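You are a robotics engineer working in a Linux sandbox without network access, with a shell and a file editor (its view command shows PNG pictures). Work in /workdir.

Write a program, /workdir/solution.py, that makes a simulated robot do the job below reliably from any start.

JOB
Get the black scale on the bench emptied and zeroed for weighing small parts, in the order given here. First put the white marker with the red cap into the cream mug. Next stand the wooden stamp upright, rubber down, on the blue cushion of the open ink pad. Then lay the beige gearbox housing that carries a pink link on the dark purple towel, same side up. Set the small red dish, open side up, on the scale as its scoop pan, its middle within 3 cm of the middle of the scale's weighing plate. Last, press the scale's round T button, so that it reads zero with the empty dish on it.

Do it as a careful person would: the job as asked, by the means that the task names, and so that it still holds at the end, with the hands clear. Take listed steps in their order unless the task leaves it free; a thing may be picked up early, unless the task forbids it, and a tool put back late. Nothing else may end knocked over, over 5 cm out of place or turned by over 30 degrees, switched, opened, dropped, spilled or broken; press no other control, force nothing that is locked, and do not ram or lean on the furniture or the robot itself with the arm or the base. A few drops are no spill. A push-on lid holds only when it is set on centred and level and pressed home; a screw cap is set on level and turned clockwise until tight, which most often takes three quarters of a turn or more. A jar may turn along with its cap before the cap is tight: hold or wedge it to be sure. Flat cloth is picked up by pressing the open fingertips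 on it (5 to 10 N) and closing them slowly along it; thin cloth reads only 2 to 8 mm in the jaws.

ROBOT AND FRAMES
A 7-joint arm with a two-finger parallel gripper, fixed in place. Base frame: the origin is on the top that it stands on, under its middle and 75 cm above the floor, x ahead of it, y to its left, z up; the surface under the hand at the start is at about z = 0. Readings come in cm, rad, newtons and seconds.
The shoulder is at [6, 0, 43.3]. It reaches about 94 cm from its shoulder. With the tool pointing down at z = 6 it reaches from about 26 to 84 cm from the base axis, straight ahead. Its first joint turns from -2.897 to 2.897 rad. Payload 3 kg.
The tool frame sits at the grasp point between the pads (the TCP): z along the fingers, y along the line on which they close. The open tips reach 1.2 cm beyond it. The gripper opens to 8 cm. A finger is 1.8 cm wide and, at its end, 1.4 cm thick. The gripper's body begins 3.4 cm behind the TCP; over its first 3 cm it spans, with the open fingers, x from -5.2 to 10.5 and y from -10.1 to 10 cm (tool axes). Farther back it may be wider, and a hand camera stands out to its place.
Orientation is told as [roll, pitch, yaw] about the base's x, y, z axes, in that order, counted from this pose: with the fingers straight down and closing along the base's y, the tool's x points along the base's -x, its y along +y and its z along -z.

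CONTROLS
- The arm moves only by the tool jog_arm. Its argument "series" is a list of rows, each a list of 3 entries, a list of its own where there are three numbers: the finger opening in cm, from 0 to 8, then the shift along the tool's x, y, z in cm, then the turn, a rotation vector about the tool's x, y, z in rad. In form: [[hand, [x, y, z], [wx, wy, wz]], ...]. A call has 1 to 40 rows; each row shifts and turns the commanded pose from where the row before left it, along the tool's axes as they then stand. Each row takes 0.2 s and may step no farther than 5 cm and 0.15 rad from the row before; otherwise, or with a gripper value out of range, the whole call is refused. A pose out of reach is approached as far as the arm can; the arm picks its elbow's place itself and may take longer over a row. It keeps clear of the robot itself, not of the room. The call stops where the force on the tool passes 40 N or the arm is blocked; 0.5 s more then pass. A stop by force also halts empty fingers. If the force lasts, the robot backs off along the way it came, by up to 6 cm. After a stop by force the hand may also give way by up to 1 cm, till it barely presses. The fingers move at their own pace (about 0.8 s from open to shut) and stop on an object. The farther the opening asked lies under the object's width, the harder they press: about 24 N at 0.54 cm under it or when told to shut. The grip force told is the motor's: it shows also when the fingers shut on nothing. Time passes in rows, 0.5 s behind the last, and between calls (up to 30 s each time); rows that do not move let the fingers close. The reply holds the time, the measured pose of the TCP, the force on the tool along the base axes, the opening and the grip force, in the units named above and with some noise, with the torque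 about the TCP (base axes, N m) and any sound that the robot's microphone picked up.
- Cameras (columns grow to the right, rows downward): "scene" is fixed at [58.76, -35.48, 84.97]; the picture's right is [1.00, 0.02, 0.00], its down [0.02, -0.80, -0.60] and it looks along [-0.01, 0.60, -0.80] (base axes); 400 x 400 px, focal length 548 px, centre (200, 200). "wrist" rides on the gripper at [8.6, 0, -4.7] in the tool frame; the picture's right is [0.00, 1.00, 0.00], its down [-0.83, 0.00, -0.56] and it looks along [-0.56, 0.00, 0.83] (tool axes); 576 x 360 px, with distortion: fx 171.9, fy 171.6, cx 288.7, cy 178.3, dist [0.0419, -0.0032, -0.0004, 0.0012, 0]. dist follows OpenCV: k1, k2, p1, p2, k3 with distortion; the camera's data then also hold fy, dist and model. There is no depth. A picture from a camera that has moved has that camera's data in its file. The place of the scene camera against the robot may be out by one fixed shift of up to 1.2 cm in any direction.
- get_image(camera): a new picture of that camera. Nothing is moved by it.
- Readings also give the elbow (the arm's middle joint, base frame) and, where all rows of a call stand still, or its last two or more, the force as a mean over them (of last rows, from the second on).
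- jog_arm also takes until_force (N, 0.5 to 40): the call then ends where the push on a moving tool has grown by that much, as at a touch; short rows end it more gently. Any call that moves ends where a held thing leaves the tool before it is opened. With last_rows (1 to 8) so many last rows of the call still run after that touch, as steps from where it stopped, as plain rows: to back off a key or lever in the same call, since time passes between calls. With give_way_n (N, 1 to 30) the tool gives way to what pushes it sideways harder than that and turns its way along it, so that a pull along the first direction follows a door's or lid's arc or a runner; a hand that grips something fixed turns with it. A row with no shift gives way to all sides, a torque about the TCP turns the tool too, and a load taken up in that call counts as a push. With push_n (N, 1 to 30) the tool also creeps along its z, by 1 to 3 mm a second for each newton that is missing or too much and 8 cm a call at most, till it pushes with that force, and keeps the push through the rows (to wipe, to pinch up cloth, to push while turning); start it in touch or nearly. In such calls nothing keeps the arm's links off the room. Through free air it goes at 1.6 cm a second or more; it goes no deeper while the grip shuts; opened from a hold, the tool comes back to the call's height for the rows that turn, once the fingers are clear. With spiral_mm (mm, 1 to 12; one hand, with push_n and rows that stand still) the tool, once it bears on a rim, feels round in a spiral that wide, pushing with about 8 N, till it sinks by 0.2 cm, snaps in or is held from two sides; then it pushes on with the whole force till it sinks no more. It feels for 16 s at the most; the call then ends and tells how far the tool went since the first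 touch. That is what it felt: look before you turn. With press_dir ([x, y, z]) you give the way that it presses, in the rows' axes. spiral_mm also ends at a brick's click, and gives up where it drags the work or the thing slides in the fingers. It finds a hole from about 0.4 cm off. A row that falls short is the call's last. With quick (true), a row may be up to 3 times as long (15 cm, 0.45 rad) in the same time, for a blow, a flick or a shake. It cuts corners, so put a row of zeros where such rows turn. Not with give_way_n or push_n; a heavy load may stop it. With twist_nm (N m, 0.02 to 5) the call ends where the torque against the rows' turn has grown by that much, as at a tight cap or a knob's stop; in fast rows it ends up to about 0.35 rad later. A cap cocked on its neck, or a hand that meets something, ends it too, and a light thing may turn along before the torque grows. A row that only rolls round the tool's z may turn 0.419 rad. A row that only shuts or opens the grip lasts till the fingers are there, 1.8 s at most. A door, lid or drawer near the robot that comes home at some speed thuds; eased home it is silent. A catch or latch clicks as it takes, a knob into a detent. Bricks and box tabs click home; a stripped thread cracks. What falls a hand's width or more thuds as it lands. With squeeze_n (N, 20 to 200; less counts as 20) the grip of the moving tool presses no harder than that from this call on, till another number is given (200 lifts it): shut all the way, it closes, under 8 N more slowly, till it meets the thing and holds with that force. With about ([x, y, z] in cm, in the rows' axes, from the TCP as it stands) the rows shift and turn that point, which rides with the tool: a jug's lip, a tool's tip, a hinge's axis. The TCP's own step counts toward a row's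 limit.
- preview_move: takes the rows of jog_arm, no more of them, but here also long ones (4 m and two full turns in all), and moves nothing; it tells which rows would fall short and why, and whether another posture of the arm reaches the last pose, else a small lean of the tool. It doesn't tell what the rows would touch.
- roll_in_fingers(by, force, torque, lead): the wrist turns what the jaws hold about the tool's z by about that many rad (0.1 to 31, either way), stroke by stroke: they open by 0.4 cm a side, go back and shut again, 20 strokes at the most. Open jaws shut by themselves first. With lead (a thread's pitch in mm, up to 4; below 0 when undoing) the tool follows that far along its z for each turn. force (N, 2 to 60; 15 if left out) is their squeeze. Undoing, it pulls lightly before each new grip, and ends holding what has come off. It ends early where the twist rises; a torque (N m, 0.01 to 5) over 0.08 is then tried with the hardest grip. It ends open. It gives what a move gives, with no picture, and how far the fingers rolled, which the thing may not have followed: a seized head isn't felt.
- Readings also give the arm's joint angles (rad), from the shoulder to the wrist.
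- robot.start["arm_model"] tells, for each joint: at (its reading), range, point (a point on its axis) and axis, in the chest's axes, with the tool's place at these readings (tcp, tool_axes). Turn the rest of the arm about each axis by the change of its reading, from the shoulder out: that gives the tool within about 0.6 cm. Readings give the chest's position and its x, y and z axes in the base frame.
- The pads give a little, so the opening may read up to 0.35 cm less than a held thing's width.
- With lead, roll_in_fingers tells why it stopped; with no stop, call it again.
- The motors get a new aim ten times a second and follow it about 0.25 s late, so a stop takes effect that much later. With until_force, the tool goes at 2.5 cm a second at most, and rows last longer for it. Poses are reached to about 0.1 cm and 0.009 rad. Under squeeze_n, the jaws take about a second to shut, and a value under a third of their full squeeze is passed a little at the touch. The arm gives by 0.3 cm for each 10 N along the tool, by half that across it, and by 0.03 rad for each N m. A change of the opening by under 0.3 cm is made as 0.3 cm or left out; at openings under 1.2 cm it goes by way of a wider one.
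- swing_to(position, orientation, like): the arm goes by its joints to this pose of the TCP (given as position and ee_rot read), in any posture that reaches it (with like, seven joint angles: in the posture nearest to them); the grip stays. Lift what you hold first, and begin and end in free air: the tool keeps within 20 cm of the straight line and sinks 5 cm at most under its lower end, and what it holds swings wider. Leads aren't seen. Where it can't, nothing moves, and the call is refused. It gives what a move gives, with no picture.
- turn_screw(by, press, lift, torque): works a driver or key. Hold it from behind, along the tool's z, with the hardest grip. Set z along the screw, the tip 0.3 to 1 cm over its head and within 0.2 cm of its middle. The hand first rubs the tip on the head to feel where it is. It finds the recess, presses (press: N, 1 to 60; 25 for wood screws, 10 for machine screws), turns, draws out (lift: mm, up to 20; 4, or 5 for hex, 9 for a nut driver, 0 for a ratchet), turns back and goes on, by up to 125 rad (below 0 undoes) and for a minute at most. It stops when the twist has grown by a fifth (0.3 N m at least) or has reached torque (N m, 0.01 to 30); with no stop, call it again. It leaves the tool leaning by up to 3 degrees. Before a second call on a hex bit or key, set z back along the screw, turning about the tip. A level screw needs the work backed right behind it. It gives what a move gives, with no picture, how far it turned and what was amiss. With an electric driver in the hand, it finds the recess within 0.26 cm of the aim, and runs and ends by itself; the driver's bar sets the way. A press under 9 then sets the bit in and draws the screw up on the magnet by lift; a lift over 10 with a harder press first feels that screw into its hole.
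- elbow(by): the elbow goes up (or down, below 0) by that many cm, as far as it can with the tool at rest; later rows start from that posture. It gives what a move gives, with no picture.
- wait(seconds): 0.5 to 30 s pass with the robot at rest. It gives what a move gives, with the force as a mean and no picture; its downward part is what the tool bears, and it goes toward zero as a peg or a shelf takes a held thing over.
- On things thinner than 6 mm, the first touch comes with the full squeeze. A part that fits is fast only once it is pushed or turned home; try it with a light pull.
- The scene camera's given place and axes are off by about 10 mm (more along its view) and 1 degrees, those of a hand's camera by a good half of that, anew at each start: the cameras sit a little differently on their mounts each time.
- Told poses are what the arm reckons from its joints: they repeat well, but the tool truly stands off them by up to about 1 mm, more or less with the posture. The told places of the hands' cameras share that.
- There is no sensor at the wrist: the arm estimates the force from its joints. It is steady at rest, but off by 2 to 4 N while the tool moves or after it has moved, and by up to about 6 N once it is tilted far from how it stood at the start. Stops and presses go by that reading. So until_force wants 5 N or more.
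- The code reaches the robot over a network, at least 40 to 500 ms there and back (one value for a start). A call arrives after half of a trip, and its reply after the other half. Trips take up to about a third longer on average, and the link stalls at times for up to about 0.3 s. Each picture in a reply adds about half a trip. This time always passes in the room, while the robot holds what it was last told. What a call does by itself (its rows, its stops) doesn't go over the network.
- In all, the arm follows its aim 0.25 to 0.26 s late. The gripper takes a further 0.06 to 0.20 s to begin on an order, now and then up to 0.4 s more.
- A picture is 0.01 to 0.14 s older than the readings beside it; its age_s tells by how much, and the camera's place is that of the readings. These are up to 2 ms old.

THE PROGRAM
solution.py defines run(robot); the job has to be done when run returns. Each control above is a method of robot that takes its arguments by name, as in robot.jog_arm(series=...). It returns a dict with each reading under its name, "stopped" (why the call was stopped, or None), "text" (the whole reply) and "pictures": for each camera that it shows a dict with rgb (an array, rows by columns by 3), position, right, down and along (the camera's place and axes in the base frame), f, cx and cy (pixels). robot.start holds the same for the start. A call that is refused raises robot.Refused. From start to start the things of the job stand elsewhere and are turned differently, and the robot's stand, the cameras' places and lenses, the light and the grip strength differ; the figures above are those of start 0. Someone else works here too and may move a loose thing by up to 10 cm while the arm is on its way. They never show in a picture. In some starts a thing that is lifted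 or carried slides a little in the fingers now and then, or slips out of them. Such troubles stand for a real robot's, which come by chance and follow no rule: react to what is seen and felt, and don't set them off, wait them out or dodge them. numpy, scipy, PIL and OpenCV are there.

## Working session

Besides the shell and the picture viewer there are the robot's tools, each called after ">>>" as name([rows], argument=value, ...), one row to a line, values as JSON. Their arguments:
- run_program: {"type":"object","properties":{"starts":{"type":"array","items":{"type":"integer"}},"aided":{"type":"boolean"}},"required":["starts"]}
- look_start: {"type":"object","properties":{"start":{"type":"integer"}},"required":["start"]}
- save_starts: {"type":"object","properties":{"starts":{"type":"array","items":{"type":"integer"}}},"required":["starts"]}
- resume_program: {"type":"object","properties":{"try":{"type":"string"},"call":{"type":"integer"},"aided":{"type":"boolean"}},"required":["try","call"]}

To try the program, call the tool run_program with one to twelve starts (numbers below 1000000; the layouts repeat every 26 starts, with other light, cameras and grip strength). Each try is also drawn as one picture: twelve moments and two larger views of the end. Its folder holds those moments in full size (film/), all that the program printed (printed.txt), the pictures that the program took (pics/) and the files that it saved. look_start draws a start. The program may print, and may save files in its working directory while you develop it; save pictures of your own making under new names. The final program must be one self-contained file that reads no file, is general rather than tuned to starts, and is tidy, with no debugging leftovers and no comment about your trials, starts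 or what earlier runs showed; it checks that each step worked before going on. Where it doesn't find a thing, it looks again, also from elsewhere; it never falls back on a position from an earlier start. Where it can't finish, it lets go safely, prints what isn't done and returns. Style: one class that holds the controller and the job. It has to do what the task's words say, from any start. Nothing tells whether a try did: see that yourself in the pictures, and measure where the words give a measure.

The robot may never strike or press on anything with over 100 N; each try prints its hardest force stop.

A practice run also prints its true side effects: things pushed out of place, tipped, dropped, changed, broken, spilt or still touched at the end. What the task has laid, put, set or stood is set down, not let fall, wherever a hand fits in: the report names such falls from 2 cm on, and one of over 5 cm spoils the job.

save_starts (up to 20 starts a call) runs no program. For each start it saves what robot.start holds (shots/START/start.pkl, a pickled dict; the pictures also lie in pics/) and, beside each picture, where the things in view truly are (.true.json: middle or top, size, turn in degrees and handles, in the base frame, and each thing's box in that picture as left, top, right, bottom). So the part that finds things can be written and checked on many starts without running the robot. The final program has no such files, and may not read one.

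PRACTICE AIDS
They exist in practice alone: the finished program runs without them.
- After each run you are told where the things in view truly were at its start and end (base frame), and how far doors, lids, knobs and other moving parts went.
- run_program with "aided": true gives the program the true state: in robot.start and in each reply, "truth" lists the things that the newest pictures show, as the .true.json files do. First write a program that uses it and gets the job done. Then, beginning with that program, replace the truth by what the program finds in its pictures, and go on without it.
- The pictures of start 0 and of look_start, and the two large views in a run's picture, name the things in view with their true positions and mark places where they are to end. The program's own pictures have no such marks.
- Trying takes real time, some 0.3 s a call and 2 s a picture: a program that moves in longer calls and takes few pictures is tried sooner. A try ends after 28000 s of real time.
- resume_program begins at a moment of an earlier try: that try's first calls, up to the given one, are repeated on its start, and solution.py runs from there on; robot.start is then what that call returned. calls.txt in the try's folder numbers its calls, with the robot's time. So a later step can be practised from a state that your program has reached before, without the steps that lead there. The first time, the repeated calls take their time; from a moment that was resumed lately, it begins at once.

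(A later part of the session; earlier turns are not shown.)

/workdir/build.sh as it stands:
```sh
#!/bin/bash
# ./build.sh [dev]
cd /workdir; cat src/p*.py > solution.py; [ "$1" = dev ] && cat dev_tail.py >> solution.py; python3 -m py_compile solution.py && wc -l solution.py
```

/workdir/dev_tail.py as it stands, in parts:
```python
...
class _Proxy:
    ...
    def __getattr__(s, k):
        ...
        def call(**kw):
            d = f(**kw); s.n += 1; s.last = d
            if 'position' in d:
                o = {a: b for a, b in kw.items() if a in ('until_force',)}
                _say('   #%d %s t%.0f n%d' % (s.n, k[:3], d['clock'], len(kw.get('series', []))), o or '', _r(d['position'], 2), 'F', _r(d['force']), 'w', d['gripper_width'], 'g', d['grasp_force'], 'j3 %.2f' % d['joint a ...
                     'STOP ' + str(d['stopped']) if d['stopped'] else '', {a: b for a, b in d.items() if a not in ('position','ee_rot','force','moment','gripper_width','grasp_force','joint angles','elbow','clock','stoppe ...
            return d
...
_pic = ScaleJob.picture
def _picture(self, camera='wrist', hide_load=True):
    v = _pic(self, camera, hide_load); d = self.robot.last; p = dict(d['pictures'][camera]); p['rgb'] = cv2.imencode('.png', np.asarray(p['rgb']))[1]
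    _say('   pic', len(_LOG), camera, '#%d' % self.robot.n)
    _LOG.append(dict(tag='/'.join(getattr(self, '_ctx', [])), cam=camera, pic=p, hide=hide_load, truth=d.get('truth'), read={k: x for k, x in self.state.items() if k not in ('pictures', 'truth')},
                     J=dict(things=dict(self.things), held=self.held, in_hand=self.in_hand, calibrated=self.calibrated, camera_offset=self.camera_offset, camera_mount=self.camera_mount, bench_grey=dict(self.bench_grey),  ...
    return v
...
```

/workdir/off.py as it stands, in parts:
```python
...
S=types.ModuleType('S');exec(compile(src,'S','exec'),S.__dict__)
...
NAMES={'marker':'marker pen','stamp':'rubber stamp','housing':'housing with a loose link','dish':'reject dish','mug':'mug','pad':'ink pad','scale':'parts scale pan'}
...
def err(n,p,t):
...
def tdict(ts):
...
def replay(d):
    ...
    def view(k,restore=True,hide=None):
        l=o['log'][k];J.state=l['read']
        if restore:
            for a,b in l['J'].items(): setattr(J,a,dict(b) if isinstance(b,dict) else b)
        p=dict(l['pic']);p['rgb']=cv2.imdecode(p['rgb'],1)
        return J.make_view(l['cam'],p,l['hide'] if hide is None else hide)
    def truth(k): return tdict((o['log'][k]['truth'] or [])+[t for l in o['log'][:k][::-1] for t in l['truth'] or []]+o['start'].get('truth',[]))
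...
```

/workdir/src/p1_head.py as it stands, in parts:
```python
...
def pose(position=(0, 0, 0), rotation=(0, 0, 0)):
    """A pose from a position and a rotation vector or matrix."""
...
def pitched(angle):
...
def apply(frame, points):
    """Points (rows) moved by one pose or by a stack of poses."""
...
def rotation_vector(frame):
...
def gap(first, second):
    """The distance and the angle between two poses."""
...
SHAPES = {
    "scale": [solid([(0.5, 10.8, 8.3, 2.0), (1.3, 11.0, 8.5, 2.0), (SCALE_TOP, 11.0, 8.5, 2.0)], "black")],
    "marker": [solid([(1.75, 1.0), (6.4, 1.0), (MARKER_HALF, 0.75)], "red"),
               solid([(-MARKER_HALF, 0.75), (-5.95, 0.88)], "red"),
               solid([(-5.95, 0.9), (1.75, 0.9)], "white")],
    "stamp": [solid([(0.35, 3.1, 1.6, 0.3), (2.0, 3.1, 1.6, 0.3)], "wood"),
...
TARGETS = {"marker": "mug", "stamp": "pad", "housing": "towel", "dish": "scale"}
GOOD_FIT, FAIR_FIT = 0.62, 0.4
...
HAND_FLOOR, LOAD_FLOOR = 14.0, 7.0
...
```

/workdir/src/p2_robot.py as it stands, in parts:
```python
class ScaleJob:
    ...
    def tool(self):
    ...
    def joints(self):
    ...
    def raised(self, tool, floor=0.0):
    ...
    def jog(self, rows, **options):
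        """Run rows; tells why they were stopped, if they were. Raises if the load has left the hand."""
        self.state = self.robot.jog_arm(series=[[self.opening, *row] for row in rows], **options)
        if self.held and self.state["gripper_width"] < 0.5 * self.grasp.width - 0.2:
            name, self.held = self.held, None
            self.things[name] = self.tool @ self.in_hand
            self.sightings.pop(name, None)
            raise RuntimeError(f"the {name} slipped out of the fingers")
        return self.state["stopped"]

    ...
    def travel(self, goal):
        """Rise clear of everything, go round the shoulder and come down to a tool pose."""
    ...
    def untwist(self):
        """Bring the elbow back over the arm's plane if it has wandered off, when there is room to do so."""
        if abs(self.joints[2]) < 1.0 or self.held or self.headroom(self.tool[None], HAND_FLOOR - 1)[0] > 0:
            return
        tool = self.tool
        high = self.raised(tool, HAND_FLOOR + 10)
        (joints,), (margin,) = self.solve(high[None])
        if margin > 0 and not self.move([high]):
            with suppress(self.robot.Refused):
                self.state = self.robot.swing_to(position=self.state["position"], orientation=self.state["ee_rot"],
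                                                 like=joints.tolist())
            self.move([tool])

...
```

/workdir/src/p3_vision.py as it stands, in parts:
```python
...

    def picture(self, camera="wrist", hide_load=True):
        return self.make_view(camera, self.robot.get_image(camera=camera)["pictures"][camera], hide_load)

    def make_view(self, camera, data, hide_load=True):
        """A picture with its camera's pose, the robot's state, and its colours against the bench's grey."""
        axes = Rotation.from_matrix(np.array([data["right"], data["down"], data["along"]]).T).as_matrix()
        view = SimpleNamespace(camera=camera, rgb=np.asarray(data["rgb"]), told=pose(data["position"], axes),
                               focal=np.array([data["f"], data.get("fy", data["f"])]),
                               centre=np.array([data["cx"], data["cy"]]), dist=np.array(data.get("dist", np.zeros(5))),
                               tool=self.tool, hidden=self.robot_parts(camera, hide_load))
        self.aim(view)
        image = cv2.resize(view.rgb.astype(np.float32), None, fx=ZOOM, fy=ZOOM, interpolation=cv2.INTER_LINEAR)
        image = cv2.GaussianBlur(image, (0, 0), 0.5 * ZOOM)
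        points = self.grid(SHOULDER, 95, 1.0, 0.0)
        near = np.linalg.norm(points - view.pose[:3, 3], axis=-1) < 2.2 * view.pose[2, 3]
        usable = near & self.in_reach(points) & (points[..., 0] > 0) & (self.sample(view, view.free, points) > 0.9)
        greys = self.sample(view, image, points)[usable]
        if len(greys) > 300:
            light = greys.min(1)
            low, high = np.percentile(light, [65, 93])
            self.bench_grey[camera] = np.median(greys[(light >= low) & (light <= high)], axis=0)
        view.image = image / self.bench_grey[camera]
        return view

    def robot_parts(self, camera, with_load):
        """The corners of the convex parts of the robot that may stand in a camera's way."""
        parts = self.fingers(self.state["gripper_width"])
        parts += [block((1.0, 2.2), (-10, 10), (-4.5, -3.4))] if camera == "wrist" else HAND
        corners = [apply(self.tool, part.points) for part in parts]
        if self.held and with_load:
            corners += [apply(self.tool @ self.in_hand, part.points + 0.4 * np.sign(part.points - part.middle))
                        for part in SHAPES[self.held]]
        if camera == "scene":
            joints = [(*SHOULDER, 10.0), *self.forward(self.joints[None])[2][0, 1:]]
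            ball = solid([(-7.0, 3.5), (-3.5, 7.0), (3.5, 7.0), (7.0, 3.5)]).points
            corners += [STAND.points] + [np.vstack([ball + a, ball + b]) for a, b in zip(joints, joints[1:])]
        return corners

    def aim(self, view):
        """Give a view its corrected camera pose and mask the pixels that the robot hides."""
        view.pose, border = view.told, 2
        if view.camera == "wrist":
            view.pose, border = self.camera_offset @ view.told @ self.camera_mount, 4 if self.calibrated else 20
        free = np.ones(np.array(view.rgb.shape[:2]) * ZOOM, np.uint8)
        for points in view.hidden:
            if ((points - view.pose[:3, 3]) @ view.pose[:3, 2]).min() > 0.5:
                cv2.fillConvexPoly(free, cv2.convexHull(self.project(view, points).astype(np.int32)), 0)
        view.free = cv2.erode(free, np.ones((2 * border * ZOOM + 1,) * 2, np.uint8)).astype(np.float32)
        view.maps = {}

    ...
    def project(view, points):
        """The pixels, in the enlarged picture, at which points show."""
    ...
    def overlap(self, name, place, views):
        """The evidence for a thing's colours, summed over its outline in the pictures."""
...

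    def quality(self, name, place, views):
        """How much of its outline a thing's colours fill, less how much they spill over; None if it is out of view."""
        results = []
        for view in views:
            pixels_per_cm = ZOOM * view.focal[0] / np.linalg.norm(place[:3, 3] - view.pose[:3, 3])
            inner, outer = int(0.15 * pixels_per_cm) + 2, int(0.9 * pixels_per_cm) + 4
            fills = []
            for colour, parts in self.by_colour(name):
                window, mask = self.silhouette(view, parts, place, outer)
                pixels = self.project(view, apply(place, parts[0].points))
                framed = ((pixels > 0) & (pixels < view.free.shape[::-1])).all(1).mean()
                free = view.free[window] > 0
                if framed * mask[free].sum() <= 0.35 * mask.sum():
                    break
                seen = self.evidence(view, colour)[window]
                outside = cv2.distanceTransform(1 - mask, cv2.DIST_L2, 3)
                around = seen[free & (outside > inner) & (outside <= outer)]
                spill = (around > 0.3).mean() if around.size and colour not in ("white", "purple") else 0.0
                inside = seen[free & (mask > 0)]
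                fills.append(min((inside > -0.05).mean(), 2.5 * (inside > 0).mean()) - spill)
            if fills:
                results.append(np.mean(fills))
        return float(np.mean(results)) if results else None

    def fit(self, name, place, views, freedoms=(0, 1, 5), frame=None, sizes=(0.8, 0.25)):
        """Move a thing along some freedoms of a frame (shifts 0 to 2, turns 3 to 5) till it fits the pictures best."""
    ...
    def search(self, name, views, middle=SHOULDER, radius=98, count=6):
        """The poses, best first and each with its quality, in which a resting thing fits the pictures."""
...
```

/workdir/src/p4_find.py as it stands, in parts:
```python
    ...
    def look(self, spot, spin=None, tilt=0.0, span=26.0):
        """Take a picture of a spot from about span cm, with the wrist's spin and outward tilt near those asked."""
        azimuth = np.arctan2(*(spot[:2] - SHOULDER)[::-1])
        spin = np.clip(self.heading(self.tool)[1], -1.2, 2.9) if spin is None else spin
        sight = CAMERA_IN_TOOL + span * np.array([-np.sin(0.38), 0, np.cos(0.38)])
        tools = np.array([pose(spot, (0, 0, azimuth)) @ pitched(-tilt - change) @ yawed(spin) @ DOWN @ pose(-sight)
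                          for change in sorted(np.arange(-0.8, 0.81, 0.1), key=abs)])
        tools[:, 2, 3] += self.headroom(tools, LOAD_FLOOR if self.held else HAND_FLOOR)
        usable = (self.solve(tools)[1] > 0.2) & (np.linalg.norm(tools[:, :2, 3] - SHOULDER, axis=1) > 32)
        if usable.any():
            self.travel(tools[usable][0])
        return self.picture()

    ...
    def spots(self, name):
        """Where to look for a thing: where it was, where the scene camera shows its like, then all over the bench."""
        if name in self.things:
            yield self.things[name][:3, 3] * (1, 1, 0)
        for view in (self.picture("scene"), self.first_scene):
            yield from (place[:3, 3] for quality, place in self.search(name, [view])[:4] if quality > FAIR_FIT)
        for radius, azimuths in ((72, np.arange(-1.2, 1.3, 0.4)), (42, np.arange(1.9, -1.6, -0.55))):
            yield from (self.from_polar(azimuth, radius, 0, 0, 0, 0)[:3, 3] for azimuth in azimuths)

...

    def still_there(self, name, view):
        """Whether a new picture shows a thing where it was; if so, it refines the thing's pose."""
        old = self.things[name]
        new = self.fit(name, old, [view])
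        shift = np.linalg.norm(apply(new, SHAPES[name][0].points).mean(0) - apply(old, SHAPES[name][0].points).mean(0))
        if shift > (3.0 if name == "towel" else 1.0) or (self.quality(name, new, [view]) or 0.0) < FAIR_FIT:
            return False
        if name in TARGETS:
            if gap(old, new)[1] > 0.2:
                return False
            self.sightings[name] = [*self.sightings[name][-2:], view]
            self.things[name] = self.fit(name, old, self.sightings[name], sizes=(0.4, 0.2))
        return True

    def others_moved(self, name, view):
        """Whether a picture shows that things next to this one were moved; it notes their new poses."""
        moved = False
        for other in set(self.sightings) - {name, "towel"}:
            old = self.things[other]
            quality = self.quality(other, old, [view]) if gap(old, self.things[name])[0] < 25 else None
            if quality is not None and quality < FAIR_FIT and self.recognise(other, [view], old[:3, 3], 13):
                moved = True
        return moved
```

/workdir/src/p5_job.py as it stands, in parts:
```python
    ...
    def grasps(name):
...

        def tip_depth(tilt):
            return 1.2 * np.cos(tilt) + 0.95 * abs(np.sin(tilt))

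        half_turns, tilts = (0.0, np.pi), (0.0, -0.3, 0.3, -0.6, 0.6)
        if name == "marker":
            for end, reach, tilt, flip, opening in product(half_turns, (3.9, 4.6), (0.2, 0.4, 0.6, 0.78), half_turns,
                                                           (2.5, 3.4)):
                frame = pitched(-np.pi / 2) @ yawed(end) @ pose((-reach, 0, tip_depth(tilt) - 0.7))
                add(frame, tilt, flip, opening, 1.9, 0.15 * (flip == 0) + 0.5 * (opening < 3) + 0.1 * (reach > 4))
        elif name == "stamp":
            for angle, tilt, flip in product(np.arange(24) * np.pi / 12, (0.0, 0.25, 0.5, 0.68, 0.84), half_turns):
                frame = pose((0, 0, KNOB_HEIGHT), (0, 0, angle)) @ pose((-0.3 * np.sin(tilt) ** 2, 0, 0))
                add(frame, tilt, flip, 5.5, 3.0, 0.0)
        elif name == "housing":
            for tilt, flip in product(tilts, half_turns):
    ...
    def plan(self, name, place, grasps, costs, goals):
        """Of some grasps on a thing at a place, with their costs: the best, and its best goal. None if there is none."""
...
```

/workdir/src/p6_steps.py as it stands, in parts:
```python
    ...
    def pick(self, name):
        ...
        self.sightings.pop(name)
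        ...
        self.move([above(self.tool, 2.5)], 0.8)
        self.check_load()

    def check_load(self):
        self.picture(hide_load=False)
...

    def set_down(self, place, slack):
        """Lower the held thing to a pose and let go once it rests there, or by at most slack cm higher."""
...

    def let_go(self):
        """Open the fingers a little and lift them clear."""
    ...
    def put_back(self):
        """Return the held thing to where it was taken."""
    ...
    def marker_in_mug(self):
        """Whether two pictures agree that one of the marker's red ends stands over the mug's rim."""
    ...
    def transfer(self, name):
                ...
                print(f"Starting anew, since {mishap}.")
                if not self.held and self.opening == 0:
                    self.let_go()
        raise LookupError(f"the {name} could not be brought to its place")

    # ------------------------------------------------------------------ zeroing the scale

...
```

View /workdir/tmp/a.png

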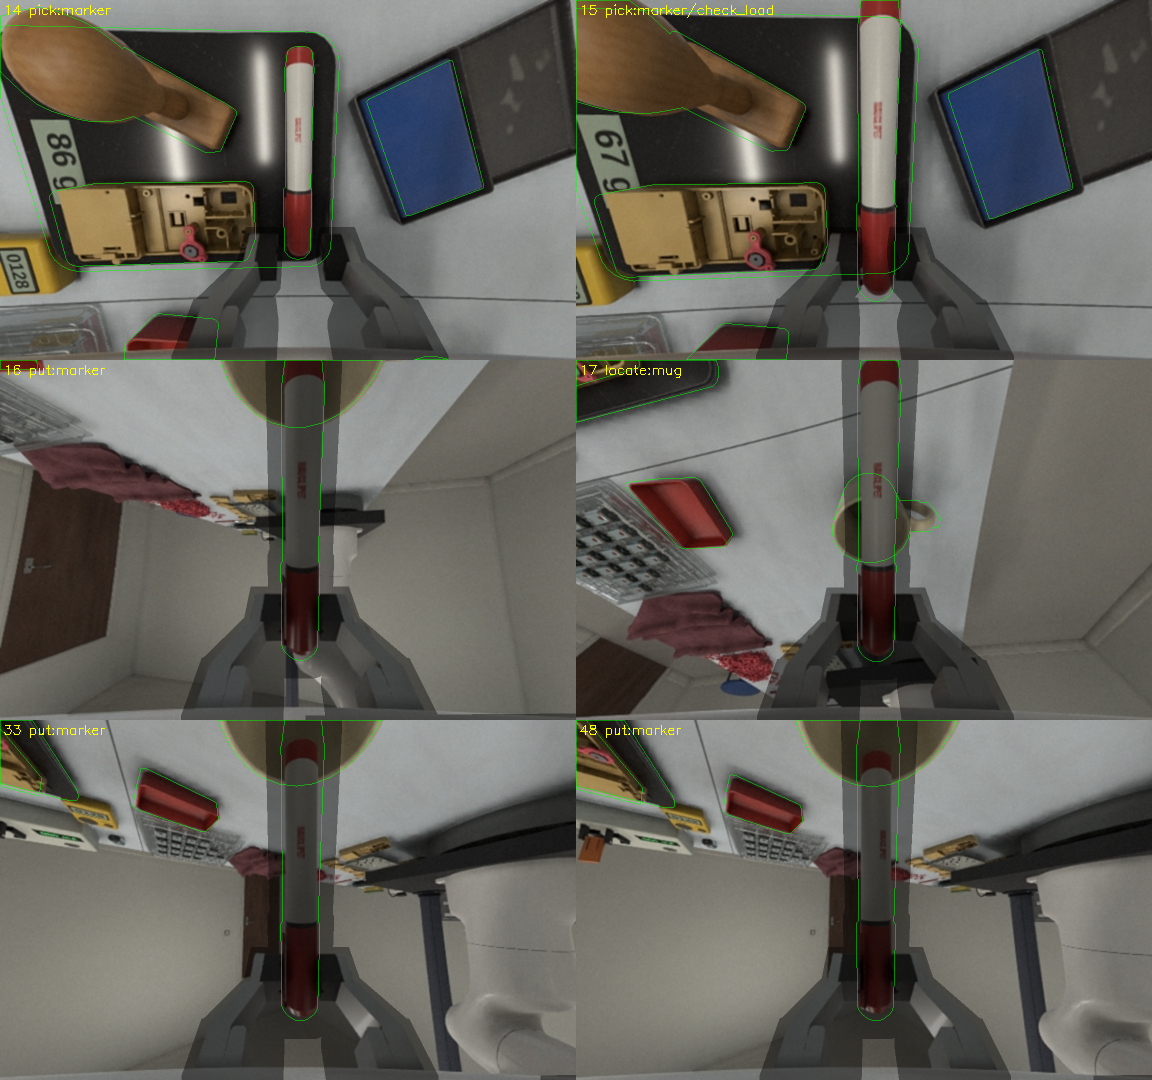

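```bash
cd /workdir; cat > inhand.py <<'E'
from off import *
for d in sys.argv[1:]:
  o,J,view,truth=replay(d)
  for k,l in enumerate(o['log']):
    n=l['J']['held']
    if n and l['truth']:
        T=tdict(l['truth'])
        if NAMES[n] not in T: continue
        J.state=l['read'];t=T[NAMES[n]];b=J.tool@l['J']['in_hand']
        c=S.apply(b,{'marker':(0,0,0),'stamp':(0,0,3.9),'housing':(0,0.22,1.1),'dish':(0,0,1.3)}[n])
        e=(np.array(t['centre'])-c)@J.tool[:3,:3]
        print(k,l['tag'][-22:],'t%.0f'%l['read']['clock'],'g',l['J']['grasp'].index,'w',l['read']['gripper_width'],'err(tool)',e,'tilt',t.get('tilt'),'z',t.get('foot_top_z'))
E
python3 inhand.py runs/007_start0 | awk 'NR<8 || NR%4==0 || /check/'; awk '/^pick marker/{n++} n>=3' runs/007_start0/trace.txt | grep "best_grasp (\|jog" | cut -c1-130 | sed -n '3,11p;16,40p'
```

```text
15 pick:marker/check_load t59 g 54 w 1.92 err(tool) [ 0.06 -0.06  0.03] tilt 0 z [4.3, 6.1]
16 put:marker t66 g 54 w 1.92 err(tool) [0.03 0.   0.03] tilt 72 z [10.7, 24.2]
17 locate:mug t69 g 54 w 1.92 err(tool) [-0.02 -0.    0.19] tilt 25 z [13.0, 20.3]
18 locate:mug t69 g 54 w 1.92 err(tool) [-0.02 -0.    0.19] tilt 25 z [13.0, 20.3]
19 locate:mug t74 g 54 w 1.92 err(tool) [-0.15 -0.11  0.31] tilt 26 z [12.8, 20.5]
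20 locate:mug t87 g 54 w 1.92 err(tool) [-0.28 -0.02  0.61] tilt 30 z [12.2, 20.6]
21 locate:mug t91 g 54 w 1.92 err(tool) [-0.27 -0.05  0.61] tilt 30 z [12.1, 20.5]
22 locate:mug t95 g 54 w 1.92 err(tool) [-0.26 -0.03  0.62] tilt 30 z [12.2, 20.6]
26 locate:mug t115 g 54 w 1.92 err(tool) [-0.28 -0.07  0.66] tilt 30 z [12.1, 20.5]
30 locate:mug t133 g 54 w 1.92 err(tool) [-0.21 -0.03  0.62] tilt 30 z [12.2, 20.6]
34 locate:mug t148 g 54 w 1.92 err(tool) [-0.25 -0.05  0.63] tilt 30 z [12.1, 20.6]
38 locate:mug t162 g 54 w 1.92 err(tool) [-0.29 -0.11  0.61] tilt 30 z [12.3, 20.6]
42 locate:mug t179 g 54 w 1.76 err(tool) [-0.49 -0.07  0.91] tilt 42 z [11.5, 20.8]
46 locate:mug t196 g 54 w 1.76 err(tool) [-0.38 -0.05  0.91] tilt 41 z [11.2, 20.5]
50 locate:mug t209 g 54 w 1.73 err(tool) [-0.45 -0.07  0.95] tilt 43 z [11.4, 20.7]
54 locate:mug t226 g 54 w 1.69 err(tool) [-0.54 -0.12  0.98] tilt 46 z [11.1, 20.6]
58 locate:mug t246 g 54 w 1.68 err(tool) [-0.58 -0.08  1.34] tilt 49 z [10.6, 20.6]
67 pick:marker/check_load t300 g 55 w 1.7 err(tool) [ 0.16  0.01 -0.01] tilt 54 z [2.1, 4.8]
72 pick:marker/check_load t333 g 59 w 1.7 err(tool) [0.15 0.01 0.07] tilt 54 z [2.1, 4.8]
77 pick:marker/check_load t366 g 39 w 1.7 err(tool) [ 0.12 -0.06  0.01] tilt 55 z [2.2, 4.9]
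 <- best_grasp (59, 3.4)
   #158 jog t320 n15  [35.01, 26.52, 15.55] F [-1.4, 1.3, 0.9] w 3.41 g 0.0 j3 0.07  
   #160 jog t323 n9  [34.95, 26.56, 4.91] F [-3.0, -0.6, 1.4] w 3.41 g 0.0 j3 0.02  
   #162 jog t325 n5  [34.97, 26.43, 4.92] F [-3.3, 0.2, 1.2] w 3.41 g 0.0 j3 0.02  
   #163 jog t327 n7 {'until_force': 6.0} [35.04, 26.46, 2.94] F [-1.2, 0.3, 1.0] w 3.41 g 0.0 j3 0.02  
   #164 jog t330 n11 {'until_force': 6.0} [35.0, 26.51, 1.81] F [-1.3, 0.5, 0.1] w 3.41 g 0.0 j3 0.02  
   #165 jog t331 n3  [35.0, 26.51, 1.82] F [-1.2, 0.6, 0.3] w 1.7 g 23.9 j3 0.02  
   #166 jog t333 n7  [34.95, 26.48, 4.32] F [-1.6, 1.1, -0.7] w 1.7 g 24.0 j3 0.03  
   #168 jog t335 n5  [34.91, 26.47, 8.66] F [0.4, 0.9, 0.7] w 0.0 g 18.8 j3 0.03 STOP stopped in row 4: the held thing left the to
   #174 jog t347 n13  [34.67, 25.65, 20.33] F [-0.2, -0.1, 0.9] w 3.41 g 0.1 j3 0.25  
 <- best_grasp (39, 3.4)
   #176 jog t353 n14  [35.29, 26.57, 15.5] F [-0.9, 0.8, 1.2] w 3.41 g 0.0 j3 0.10  
   #178 jog t355 n9  [35.31, 26.58, 4.87] F [0.1, 1.2, 0.6] w 3.41 g 0.1 j3 0.07  
   #180 jog t357 n5  [35.32, 26.51, 4.87] F [0.0, 1.3, 1.1] w 3.41 g 0.0 j3 0.07  
   #181 jog t359 n7 {'until_force': 6.0} [35.33, 26.51, 2.88] F [-1.5, -0.1, 1.4] w 3.41 g 0.1 j3 0.07  
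   #182 jog t362 n11 {'until_force': 6.0} [35.33, 26.5, 1.73] F [-0.6, 1.3, 1.9] w 3.41 g 0.0 j3 0.08  
   #183 jog t364 n3  [35.33, 26.49, 1.72] F [-0.6, 1.2, 1.9] w 1.7 g 23.6 j3 0.08  
   #184 jog t366 n7  [35.33, 26.48, 4.23] F [-1.6, 1.4, -0.6] w 1.7 g 24.0 j3 0.07  
   #186 jog t368 n5  [35.31, 26.46, 8.81] F [-0.5, 0.1, 1.3] w 1.7 g 23.8 j3 0.08  
   #187 jog t372 n19  [52.93, 3.43, 21.49] F [-1.0, 2.5, 2.7] w 1.7 g 23.8 j3 0.92  
   #189 jog t377 n19  [35.41, 26.54, 8.46] F [0.5, -0.8, 0.6] w 1.7 g 24.1 j3 -0.02  
   #190 jog t379 n8  [35.36, 26.47, 1.81] F [0.1, 0.8, 3.7] w 1.7 g 24.1 j3 0.01  
   #191 jog t381 n5  [35.3, 26.49, 1.77] F [1.6, 0.5, 5.0] w 1.7 g 24.4 j3 0.01  
   #192 jog t382 n6 {'until_force': 6.0} [35.28, 26.49, 1.77] F [0.1, 0.4, 3.9] w 1.7 g 23.9 j3 0.01 STOP stopped in row 4: the fo
   #193 jog t383 n3  [35.28, 26.48, 1.77] F [0.8, 0.6, 2.2] w 3.41 g 0.1 j3 0.01  
   #194 jog t386 n8  [35.23, 26.49, 5.77] F [-0.3, 0.7, 0.7] w 3.41 g 0.0 j3 -0.00  
   #195 jog t388 n7  [35.3, 26.51, 15.42] F [-0.1, 0.3, 0.0] w 3.41 g 0.0 j3 0.02  
   #196 jog t389 n3  [35.29, 26.52, 15.41] F [-0.1, 0.3, 0.0] w 3.41 g 0.1 j3 0.02  
   #197 jog t391 n8  [35.22, 26.5, 19.47] F [-0.6, -0.3, 1.0] w 3.41 g 0.1 j3 0.06  
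   #198 jog t393 n5  [35.22, 26.51, 19.46] F [-0.7, -0.3, 0.9] w 3.41 g 0.0 j3 0.06  
```

```bash
cd /workdir; cat > inhand.py <<'E'
from off import *
for d in sys.argv[1:]:
  o,J,view,truth=replay(d)
  for k,l in enumerate(o['log']):
    n=l['J']['held']
    if n and l['truth'] and l['cam']=='wrist':
        T=tdict(l['truth'])
        if NAMES[n] not in T: continue
        v=view(k,hide=False);t=T[NAMES[n]];b=J.tool@np.linalg.inv(J.grasp.tool)
        mid={'marker':(0,0,0),'stamp':(0,0,3.9),'housing':(0,0.22,1.1),'dish':(0,0,1.3)}[n]
        E=lambda b:((np.array(t['centre'])-S.apply(b,mid))@J.tool[:3,:3])[[0,2]]
        A=lambda p:np.degrees(S.rotation_vector(np.linalg.inv(J.tool)@p@np.linalg.inv(b)@J.tool)[1])
        line='%2d %-18s g%d w%.2f nom %s q%.2f'%(k,l['tag'][-18:],J.grasp.index,l['read']['gripper_width'],E(b),J.quality(n,b,[v]) or -1)
        o0=J.overlap(n,b,[v])
        fr=J.tool if n!='marker' else b@S.pose((0,0,J.grasp.tool[2,3]))
        for f in (((0,2,4),J.tool),((2,4) if n=='marker' else (4,),fr)):
            p=J.fit(n,b,[v],*f,sizes=(0.6,0.2))
            line+=' | %s a%.0f gain%.2f q%.2f'%(E(p),A(p),(J.overlap(n,p,[v])-o0)/abs(o0),J.quality(n,p,[v]) or -1)
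        print(line,'tilt',t.get('tilt'))
E
python3 inhand.py runs/007_start0 | awk 'NR<6 || NR%4==0 || /check|put/'
```

```text
15 :marker/check_load g54 w1.92 nom [0.06 0.03] q0.74 | [ 0.21 -0.24] a2 gain0.06 q0.77 | [ 0.08 -0.07] a-1 gain0.02 q0.75 tilt 0
16 put:marker         g54 w1.92 nom [0.03 0.03] q0.68 | [ 0.19 -0.21] a2 gain0.11 q0.70 | [-0.   -0.11] a-2 gain0.03 q0.69 tilt 72
17 locate:mug         g54 w1.92 nom [-0.02  0.19] q0.71 | [ 0.16 -0.24] a0 gain0.11 q0.76 | [-0.01 -0.08] a-3 gain0.07 q0.74 tilt 25
19 locate:mug         g54 w1.92 nom [-0.15  0.31] q0.65 | [ 0.14 -0.3 ] a-1 gain0.27 q0.74 | [-0.08 -0.1 ] a-5 gain0.21 q0.72 tilt 26
20 locate:mug         g54 w1.92 nom [-0.28  0.61] q0.31 | [ 6.34 -1.29] a-104 gain1.13 q0.39 | [ 6.46 -1.4 ] a-103 gain1.13 q0.39 tilt 30
23 locate:mug         g54 w1.92 nom [-0.3   0.67] q0.62 | [ 0.09 -0.15] a-6 gain0.75 q0.76 | [-0.08  0.02] a-9 gain0.66 q0.74 tilt 30
27 locate:mug         g54 w1.92 nom [-0.26  0.64] q0.65 | [ 0.2  -0.11] a-3 gain0.40 q0.79 | [-0.05  0.07] a-8 gain0.34 q0.77 tilt 30
31 locate:mug         g54 w1.92 nom [-0.2  0.6] q0.61 | [ 0.31 -0.39] a-5 gain1.01 q0.77 | [ 0.05 -0.07] a-9 gain0.84 q0.73 tilt 30
33 put:marker         g54 w1.92 nom [-0.26  0.63] q0.59 | [ 0.17 -0.36] a-4 gain1.04 q0.73 | [-0.11 -0.09] a-9 gain0.89 q0.71 tilt 80
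36 locate:mug         g54 w1.92 nom [-0.25  0.62] q0.59 | [ 0.17 -0.24] a-6 gain0.74 q0.74 | [-0.03 -0.02] a-8 gain0.71 q0.72 tilt 30
40 locate:mug         g54 w1.89 nom [-0.43  0.83] q0.54 | [ 0.24 -0.3 ] a-8 gain3.81 q0.77 | [-0.03 -0.08] a-13 gain3.48 q0.74 tilt 34
44 locate:mug         g54 w1.76 nom [-0.42  0.98] q0.56 | [ 0.23 -0.29] a-6 gain1.25 q0.82 | [-0.12  0.08] a-12 gain1.04 q0.77 tilt 41
48 put:marker         g54 w1.73 nom [-0.45  0.97] q0.50 | [ 0.2  -0.37] a-7 gain23.21 q0.74 | [-0.25 -0.17] a-14 gain20.17 q0.71 tilt 83
53 locate:mug         g54 w1.69 nom [-0.54  0.97] q0.23 | [ 5.89 -1.1 ] a-103 gain1.11 q0.43 | [ 6.   -1.14] a-103 gain1.11 q0.42 tilt 46
57 locate:mug         g54 w1.68 nom [-0.69  1.29] q0.20 | [ 8.53 -1.72] a-105 gain1.07 q0.26 | [ 5.82 -0.85] a-102 gain1.07 q0.38 tilt 49
67 :marker/check_load g55 w1.70 nom [ 0.16 -0.01] q0.72 | [ 0.29 -0.4 ] a2 gain0.11 q0.76 | [ 0.12 -0.24] a-2 gain0.06 q0.74 tilt 54
72 :marker/check_load g59 w1.70 nom [0.15 0.07] q0.76 | [ 0.41 -0.22] a3 gain0.09 q0.81 | [ 0.15 -0.05] a-1 gain0.02 q0.78 tilt 54
77 :marker/check_load g39 w1.70 nom [0.12 0.01] q0.73 | [ 0.27 -0.33] a2 gain0.11 q0.78 | [ 0.06 -0.17] a-2 gain0.05 q0.75 tilt 55
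78 put:marker         g39 w1.70 nom [0.27 0.5 ] q0.63 | [ 0.22 -0.39] a-4 gain0.73 q0.73 | [-0.1  -0.28] a-9 gain0.56 q0.71 tilt 83
```

```bash
cd /workdir; python3 - <<'E'
v=open('src/p3_vision.py').read()
v=v.replace('''    def picture(self, camera="wrist", hide_load=True):
        return self.make_view(camera, self.robot.get_image(camera=camera)["pictures"][camera], hide_load)

    def make_view(self, camera, data, hide_load=True):''','''    def picture(self, camera="wrist"):
        return self.make_view(camera, self.robot.get_image(camera=camera)["pictures"][camera])

    def make_view(self, camera, data):''')
v=v.replace("hidden=self.robot_parts(camera, hide_load))","hidden=self.robot_parts(camera))")
v=v.replace("def robot_parts(self, camera, with_load):","def robot_parts(self, camera):")
v=v.replace('''        if self.held and with_load:
            corners += [apply(self.tool @ self.in_hand, part.points + 0.4 * np.sign(part.points - part.middle))
                        for part in SHAPES[self.held]]
''','')
v=v.replace('''    def aim(self, view):
        """Give a view its corrected camera pose and mask the pixels that the robot hides."""''','''    def aim(self, view, hide_load=True):
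        """Give a view its corrected camera pose and mask the pixels that the robot and its load hide."""''')
v=v.replace('''        for points in view.hidden:
''','''        load = [apply(view.tool @ self.in_hand, part.points + 0.2 * np.sign(part.points - part.middle))
                for part in (SHAPES[self.held] if self.held and hide_load else [])]
        for points in view.hidden + load:
''')
v=v.replace('''    def quality(self, name, place, views):''','''    def quality(self, name, place, views, in_view=0.35):''')
v=v.replace('''                pixels = self.project(view, apply(place, parts[0].points))
                framed = ((pixels > 0) & (pixels < view.free.shape[::-1])).all(1).mean()
                free = view.free[window] > 0
                if framed * mask[free].sum() <= 0.35 * mask.sum():''','''                corners = self.project(view, apply(place, parts[0].points)).astype(np.float32)
                free = view.free[window] > 0
                if mask[free].sum() <= in_view * max(mask.sum(), cv2.contourArea(cv2.convexHull(corners))):''')
open('src/p3_vision.py','w').write(v)

f=open('src/p4_find.py').read()
f=f.replace("np.array([-np.sin(0.38), 0, np.cos(0.38)])","np.array([-0.37, 0.45 if self.held else 0.0, 0.93])")
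f=f.replace('''        for view in (self.picture("scene"), self.first_scene):
            yield from (place[:3, 3] for quality, place in self.search(name, [view])[:4] if quality > FAIR_FIT)
''','''        likes = self.search(name, [self.picture("scene")]) + self.search(name, [self.first_scene])
        yield from (place[:3, 3] for quality, place in sorted(likes, key=lambda like: -like[0]) if quality > FAIR_FIT)
''')
a=f.index('    def still_there(');b=f.index('    def others_moved(')
f=f[:a]+'''    def still_there(self, name, view):
        """Whether a new picture shows a thing where it was; if so, it refines the pose of a thing to be taken."""
        old = self.things[name]
        if name not in TARGETS:
            return (self.quality(name, old, [view], in_view=0.04) or 0.0) > 0.55
        new = self.fit(name, old, [view])
        if np.any(np.array(gap(old, new)) > (1.0, 0.2)) or (self.quality(name, new, [view]) or 0.0) < FAIR_FIT:
            return False
        self.sightings[name] = [*self.sightings[name][-2:], view]
        self.things[name] = self.fit(name, old, self.sightings[name], sizes=(0.4, 0.2))
        return True

'''+f[b:]
open('src/p4_find.py','w').write(f)

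r=open('src/p2_robot.py').read()
r=r.replace('''        if self.held and self.state["gripper_width"] < 0.5 * self.grasp.width - 0.2:
''','''        shut = self.held and self.state["gripper_width"] < 0.5 * self.grasp.width - 0.2
        if shut or self.held and "left the tool" in str(self.state["stopped"]):
''').replace("abs(self.joints[2]) < 1.0","abs(self.joints[2]) < 0.7")
open('src/p2_robot.py','w').write(r)

j=open('src/p5_job.py').read()
j=j.replace("tip_depth(tilt) - 0.7)","tip_depth(tilt) - 0.78)")
open('src/p5_job.py','w').write(j)

s=open('src/p6_steps.py').read()
a=s.index('        self.check_load()\n\n    def check_load');b=s.index('    def set_down(')
s=s[:a]+'''        self.check_load(self.picture())

    def check_load(self, view):
        """Correct the load's pose in the fingers from a picture; tells if it has slid."""
        name, old = self.held, view.tool @ self.in_hand
        self.aim(view, hide_load=False)
        slid = False
        if name == "marker":
            grip = old @ pose((0, 0, self.grasp.tool[2, 3]))
            trials = [self.fit(name, grip @ pitched(angle) @ np.linalg.inv(grip) @ old, [view], (2, 4), grip, (0.6, 0.2))
                      for angle in (0.0, -0.4, 0.4)]
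            new = max(trials, key=lambda trial: self.overlap(name, trial, [view]))
            slid = np.any(np.array(gap(old, new)) > (0.4, 0.07)) and (self.quality(name, new, [view]) or 0.0) > 0.55
            if slid:
                self.in_hand = np.linalg.inv(view.tool) @ new
        self.aim(view)
        return slid

    def put(self, name):
        """Carry the held thing to its goal, see that the goal is still there, and set the thing down."""
        target, goals = TARGETS[name], self.goals(name)
        for _ in range(3):
            hold = SimpleNamespace(tool=np.linalg.inv(self.in_hand), opening=self.grasp.opening)
            found = self.plan(name, self.tool @ self.in_hand, [hold], np.zeros(1), goals)
            if found is None:
                self.put_back()
                raise RuntimeError(f"the {name} can't be brought to its place as it is held")
            self.travel(self.raised(found[1] @ hold.tool, LOAD_FLOOR))
            view = self.picture()
            slid = self.check_load(view)
            if not self.still_there(target, view):
                self.sightings.pop(target)
                raise RuntimeError(f"the {target} is not where it was")
            if not slid:
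                break
        self.set_down(found[1], 2.8 if name == "housing" else 1.5)

'''+s[b:]
s=s.replace('''                if not self.held and self.opening == 0:
                    self.let_go()
''','''                if not self.held and self.opening == 0:
                    self.let_go()
                    if name == "marker" and gap(self.things[name], self.things["mug"])[0] < 22 and self.marker_in_mug():
                        return
''')
open('src/p6_steps.py','w').write(s)

d=open('dev_tail.py').read()
d=d.replace("def _picture(self, camera='wrist', hide_load=True):","def _picture(self, camera='wrist'):").replace("_pic(self, camera, hide_load)","_pic(self, camera)").replace(" hide=hide_load,","")
d=d.replace("'STOP ' + str(d['stopped'])","'STOP ' + str(d['stopped'])[:60]").replace("if a not in ('position'","if not a.startswith('stopped in') and a not in ('position'")
open('dev_tail.py','w').write(d)
o=open('off.py').read()
o=o.replace("        return J.make_view(l['cam'],p,l['hide'] if hide is None else hide)","        v=J.make_view(l['cam'],p)\n        if hide is False: J.aim(v,False)\n        return v")
open('off.py','w').write(o)
E
cat > tmp/b.py <<'E'
import sys;sys.path.insert(0,'.')
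from off import *
o,J,view,truth=replay('runs/007_start0')
for k in (16,33,48,78):
    v=view(k);m=J.things['mug']
    print([J.quality('mug',S.pose(d)@m,[v],0.04) for d in ((0,0,0),(1,0,0),(0,1,0),(-1,0,0),(0,-1,0),(2,0,0),(-2,0,0),(0,2,0),(0,-2,0))])
E
python3 tmp/b.py | sed 's/\(\.[0-9][0-9]\)[0-9]*/\1/g'; ./build.sh dev
```

```text
[0.98, None, 0.33, 0.74, 0.38, None, 0.47, 0.18, 0.28]
[0.97, None, 0.53, 0.51, None, None, 0.21, 0.29, None]
[0.98, 0.43, 0.56, 0.48, None, None, 0.18, 0.33, None]
[0.99, 0.42, 0.58, 0.49, 0.45, 0.37, 0.23, 0.38, None]
1105 solution.py
```

```bash
cd /workdir; sed -i 's/in_view=0.04/in_view=0.02/' src/p4_find.py; ./build.sh dev
```

```text
1105 solution.py
```

>>> run_program(starts=[0,1,2], aided=true)

```text
start 0: the simulator could not run this start; take another

start 1: the program ran to its end; ended at 219 s after 97 calls; force stops 0; side effects: none; picture: runs/008_start1/film.png
truly, at the start (base frame, cm): marker pen middle [57.0, 16.2, 2.7], turned 180.0 degrees; mug middle [62.4, 2.3, 4.8], turned -62.0 degrees; rubber stamp middle [60.5, 23.3, 5.7], turned -16.0 degrees; ink pad top [78.5, 8.5, 1.4], turned -4.0 degrees; housing with a loose link middle [52.8, 25.4, 2.9], turned 180.0 degrees; microfibre towel middle [10.1, 49.8, 0.9], its own corners [[11.9, 53.3, 0.3], [-1.9, 62.7, 0.1], [-2.1, 37.5, 0.4], [21.1, 37.3, 0.8]], 73% lying open; reject dish middle [29.4, 14.5, 1.3], turned -51.0 degrees; parts scale pan top [57.0, 22.7, 1.8], turned 180.0 degrees; parts scale tare button middle [51.5, 33.1, 1.9], slid to -0.0 (shut 0.0, open 0.2); crank link middle [51.4, 23.7, 3.5], turned 180.0 degrees; parts scale middle [57.0, 24.5, 0.9], turned 180.0 degrees; toy motor middle [39.4, 37.6,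 2.2], turned -179.0 degrees; toy motor middle [36.9, 37.6, 2.2], turned -178.0 degrees; toy motor middle [34.4, 37.5, 2.2], turned -179.0 degrees; toy motor middle [31.9, 37.5, 2.2], turned -178.0 degrees
truly, at the end (base frame, cm): marker pen middle [41.2, 23.5, 1.0], turned -172.0 degrees; mug middle [62.4, 2.3, 4.8], turned -62.0 degrees; rubber stamp middle [60.5, 23.3, 5.7], turned -16.0 degrees; ink pad top [78.5, 8.5, 1.4], turned -4.0 degrees; housing with a loose link middle [53.2, 25.4, 2.9], turned -178.0 degrees; microfibre towel middle [10.1, 49.8, 0.9], its own corners [[11.9, 53.3, 0.3], [-1.9, 62.7, 0.1], [-2.1, 37.5, 0.4], [21.1, 37.3, 0.8]], 73% lying open; reject dish middle [29.4, 14.5, 1.3], turned -51.0 degrees; parts scale pan top [57.0, 22.7, 1.8], turned 180.0 degrees; parts scale tare button middle [51.5, 33.1, 1.9], slid to -0.0 (shut 0.0, open 0.2); parts scale middle [57.0, 24.5, 0.9], turned 180.0 degrees; contact arm middle [60.0, 45.5, 7.6], turned to 100.0 degrees (shut -4.0, open 100.0); toy motor middle [39.4, 37.6, 2.2], turned -179.0 degrees; count key middle [49.4, 41.8, 1.8], slid to -0.0 (shut 0.0, open 0.2); piece counter middle [48.5, 40.0, 0.9], turned 180.0 degrees; toy motor middle [36.9, 37.6, 2.2], turned -178.0 degrees
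truly, parts that move: parts scale tare button slides from 0 (shut) to 2 (open) mm: -0 at the start, -0 to -0 on the way, -0 at the end; contact arm turns from -4 (shut) to 100 (open) degrees: 100 at the start, 100 to 100 on the way, 100 at the end; count key slides from 0 (shut) to 2 (open) mm: -0 at the start, -0 to -0 on the way, -0 at the end; zero key slides from 0 (shut) to 2 (open) mm: -0 at the start, -0 to -0 on the way, -0 at the end
Starting anew, since the mug is not where it was.
Starting anew, since the mug is not where it was.
Starting anew, since the mug is not where it was.
Starting anew, since the mug is not where it was.
Starting anew, since the mug is not where it was.
Starting anew, since the mug is not where it was.
Starting anew, since the mug is not where it was.
Stopped, since the marker could not be brought to its place. Not done: marker into the mug, stamp onto the ink pad, housing onto the towel, dish onto the scale, zeroing the scale.

start 2: the program ran to its end; ended at 401 s after 185 calls; force stops 0; side effects: none; picture: runs/008_start2/film.png
truly, at the start (base frame, cm): marker pen middle [74.1, 22.7, 2.7], turned -88.0 degrees; mug middle [49.9, 5.4, 4.8], turned 93.0 degrees; rubber stamp middle [69.5, 25.6, 5.7], turned 86.0 degrees; ink pad top [92.5, 3.2, 1.4], turned 100.0 degrees; housing with a loose link middle [61.7, 26.8, 3.0], turned -179.0 degrees; microfibre towel middle [20.1, 49.8, 0.9], its own corners [[21.9, 53.3, 0.3], [8.1, 62.7, 0.1], [7.9, 37.5, 0.4], [31.1, 37.3, 0.8]], 73% lying open; reject dish middle [25.0, 18.5, 1.3], turned 85.0 degrees; parts scale pan top [67.0, 22.7, 1.8], turned 180.0 degrees; parts scale tare button middle [61.5, 33.1, 1.9], slid to -0.0 (shut 0.0, open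 0.2); toy motor middle [39.3, 41.7, 2.2], turned -180.0 degrees; toy motor middle [41.8, 41.7, 2.2], turned -178.0 degrees; toy motor middle [41.9, 37.4, 2.2], turned -178.0 degrees; toy motor middle [39.2, 46.0, 2.2], turned -178.0 degrees; toy motor middle [36.7, 45.9, 2.2], turned -180.0 degrees; toy motor middle [44.3, 41.8, 2.2], turned -179.0 degrees; toy motor middle [41.7, 46.0, 2.2], turned -179.0 degrees
truly, at the end (base frame, cm): marker pen middle [50.7, 4.9, 7.2], turned 65.0 degrees; mug middle [49.9, 5.4, 4.8], turned 93.0 degrees; rubber stamp middle [92.5, 3.1, 5.3], turned 99.0 degrees; ink pad top [92.5, 3.2, 1.4], turned 100.0 degrees; housing with a loose link middle [17.5, 48.5, 1.6], turned -149.0 degrees; microfibre towel middle [20.7, 49.8, 0.9], its own corners [[22.5, 53.4, 0.3], [8.2, 62.8, 0.0], [8.1, 37.6, 0.6], [31.0, 37.2, 0.8]], 74% lying open; reject dish middle [67.4, 22.4, 3.1], turned 91.0 degrees; parts scale pan top [67.0, 22.7, 1.8], turned 180.0 degrees; parts scale tare button middle [61.5, 33.1, 1.9], slid to -0.0 (shut 0.0, open 0.2); contact arm middle [70.0, 45.5, 7.6], turned to 100.0 degrees (shut -4.0, open 100.0); parts scale middle [67.0, 24.5, 0.9], turned 180.0 degrees; count key middle [59.4, 41.8, 1.8], slid to -0.0 (shut 0.0, open 0.2); piece counter middle [58.5, 40.0, 0.9], turned 180.0 degrees; zero key middle [57.0, 41.8, 1.8], slid to -0.0 (shut 0.0, open 0.2); motor tester middle [67.0, 50.0, 3.1], turned 180.0 degrees; toy motor middle [49.4, 37.6, 2.2], turned -179.0 degrees
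truly, parts that move: parts scale tare button slides from 0 (shut) to 2 (open) mm: -0 at the start, -0 to 2 on the way, -0 at the end; contact arm turns from -4 (shut) to 100 (open) degrees: 100 at the start, 100 to 100 on the way, 100 at the end; test key slides from 0 (shut) to 2 (open) mm: -0 at the start, -0 to -0 on the way, -0 at the end; count key slides from 0 (shut) to 2 (open) mm: -0 at the start, -0 to -0 on the way, -0 at the end; zero key slides from 0 (shut) to 2 (open) mm: -0 at the start, -0 to -0 on the way, -0 at the end
Done: the scale is emptied and reads zero with the dish on it.
```

```bash
cd /workdir; ls runs | tail -4; awk '/^pick marker/{f=1} f' runs/008_start1/trace.txt | cut -c1-190 | sed -n '1,52p'; echo ...; tail -22 runs/008_start1/trace.txt | cut -c1-190
```

```text
007_start0
008_start0
008_start1
008_start2
pick marker
best_grasp marker
 <- best_grasp (50, 2.5)
   #30 jog t60 n26  [52.31, 16.13, 15.35] F [2.0, 1.4, 0.1] w 2.48 g 0.1 j3 -0.12  
   pic 13 wrist #31
still_there marker
 <- still_there marker True [56.91, 16.06, 2.73]
others_moved marker
 <- others_moved False
   #32 jog t63 n8  [52.33, 16.1, 6.81] F [2.7, 0.6, 1.2] w 2.48 g 0.1 j3 -0.18  
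   pic 14 wrist #33
still_there marker
 <- still_there marker True [56.94, 16.11, 2.73]
others_moved marker
 <- others_moved False
   #34 jog t65 n5  [52.32, 16.09, 6.8] F [1.9, 0.5, 0.2] w 2.48 g 0.0 j3 -0.17  
lower
   #35 jog t68 n8 {'until_force': 6.0} [52.32, 16.17, 4.5] F [0.9, -0.6, 1.6] w 2.48 g 0.0 j3 -0.18  
   #36 jog t70 n11 {'until_force': 6.0} [52.36, 16.1, 3.33] F [0.5, 0.9, 1.5] w 2.48 g 0.0 j3 -0.20  
 <- lower 0.015184242335202214
   #37 jog t72 n3  [52.36, 16.1, 3.32] F [0.5, 0.9, 1.6] w 1.91 g 30.9 j3 -0.20  
   #38 jog t74 n7  [52.4, 16.14, 5.79] F [-0.3, 0.9, -2.2] w 1.91 g 31.3 j3 -0.19  
   pic 15 wrist #39
check_load
 <- check_load False
put marker
   #40 jog t76 n5  [52.37, 16.12, 8.84] F [0.8, 1.3, -1.8] w 1.91 g 30.6 j3 -0.18  
   #41 jog t80 n17  [60.05, 4.21, 22.2] F [-1.7, 0.5, 0.1] w 1.91 g 30.9 j3 0.22  
   pic 16 wrist #42
check_load
 <- check_load False
still_there mug
 <- still_there mug False [61.49, 4.06, 0.0]
 <- put RAISED the mug is not where it was
locate mug
   #43 jog t84 n14  [64.4, 15.47, 19.43] F [-0.9, -0.5, 0.8] w 1.91 g 31.0 j3 0.19  
   pic 17 wrist #44
   #45 jog t89 n21  [72.31, -0.76, 24.24] F [0.3, 2.1, -0.3] w 1.91 g 30.7 j3 -0.16  
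   pic 18 wrist #46
recognise mug 6
 <- recognise mug True [61.43, 3.84, 0.0]
 <- locate mug None [61.43, 3.84, 0.0]
put marker
   #47 jog t94 n15  [62.26, 5.15, 22.19] F [2.7, 0.5, 0.3] w 1.91 g 30.9 j3 0.43  
   pic 19 wrist #48
check_load
 <- check_load False
still_there mug
 <- still_there mug False [61.43, 3.84, 0.0]
 <- put RAISED the mug is not where it was
locate mug
   #49 jog t98 n14  [70.4, -3.74, 19.41] F [0.3, 1.8, 0.4] w 1.91 g 30.7 j3 -0.24  
...
   #82 jog t176 n33  [57.44, 13.21, 25.07] F [1.7, 1.7, -2.0] w 1.91 g 31.0 j3 1.13  
   #83 jog t183 n33  [55.62, 18.51, 25.44] F [1.0, 1.4, -3.0] w 1.91 g 31.0 j3 1.15  
   #84 jog t189 n28  [53.05, 20.77, 28.74] F [1.7, 2.3, -2.5] w 1.91 g 31.1 j3 1.13  
   #85 jog t191 n28  [53.01, 20.94, 28.73] F [1.5, 1.7, -2.7] w 1.91 g 31.1 j3 1.13  {'out of reach, approached as far as the arm can': 'row 1 (row 1: joint 2, 6 at its end (1 is at the shou
   #86 jog t196 n26  [51.71, 21.73, 30.85] F [0.6, 2.0, -3.0] w 1.91 g 31.2 j3 1.13  {'out of reach, approached as far as the arm can': 'row 23 (row 23: joint 2, 6 at its end (1 is at the sh
   #87 jog t197 n26  [51.73, 21.73, 30.89] F [0.5, 2.9, -3.9] w 1.91 g 30.9 j3 1.13  {'out of reach, approached as far as the arm can': 'row 3 (row 3: joint 2, 6 at its end (1 is at the shou
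 <- set_down RAISED the arm fell short of its pose
 <- put_back RAISED the arm fell short of its pose
lower
   #88 jog t199 n32 {'until_force': 6.0} [51.82, 21.78, 27.74] F [1.0, 1.4, 0.2] w 1.91 g 31.1 j3 1.06  {'out of reach, approached as far as the arm can': 'row 8 (row 8: joint 2, 6 at its en
   #89 jog t201 n32 {'until_force': 6.0} [51.75, 21.79, 26.88] F [2.1, 2.5, -0.6] w 1.91 g 30.7 j3 1.04  {'out of reach, approached as far as the arm can': 'row 4 (row 4: joint 2, 6 at its e
   #90 jog t203 n38 {'until_force': 6.0} [51.68, 21.81, 25.85] F [1.1, 2.1, -1.6] w 1.91 g 31.0 j3 1.01  {'out of reach, approached as far as the arm can': 'row 10 (row 10: joint 2, 6 at its
   #91 jog t206 n38 {'until_force': 6.0} [51.55, 21.89, 24.99] F [1.8, 1.4, -1.3] w 1.91 g 30.9 j3 1.00  {'out of reach, approached as far as the arm can': 'row 9 (row 9: joint 2, 6 at its e
   #92 jog t208 n38 {'until_force': 6.0} [51.49, 21.93, 24.12] F [1.9, 2.2, -0.4] w 1.91 g 30.8 j3 0.98  {'out of reach, approached as far as the arm can': 'row 9 (row 9: joint 2, 6 at its e
   #93 jog t210 n38 {'until_force': 6.0} [51.41, 21.98, 23.22] F [1.1, 1.8, -0.9] w 1.91 g 31.2 j3 0.96  {'out of reach, approached as far as the arm can': 'row 9 (row 9: joint 2, 6 at its e
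   #94 jog t213 n38 {'until_force': 6.0} [51.25, 21.97, 22.47] F [1.9, 2.2, -1.7] w 1.91 g 30.6 j3 0.94  {'out of reach, approached as far as the arm can': 'row 9 (row 9: joint 2, 6 at its e
 <- lower 21.47
let_go
   #95 jog t214 n3  [51.25, 21.97, 22.47] F [1.9, 2.2, -1.5] w 3.42 g 0.0 j3 0.94  {'heard': 'thud'}
   #96 jog t216 n8  [51.23, 22.03, 26.45] F [1.1, 2.4, -3.6] w 3.42 g 0.1 j3 0.99  
   #97 jog t219 n9  [51.25, 22.02, 41.85] F [1.0, 1.8, -3.8] w 3.42 g 0.0 j3 1.28  
cpu 23
```

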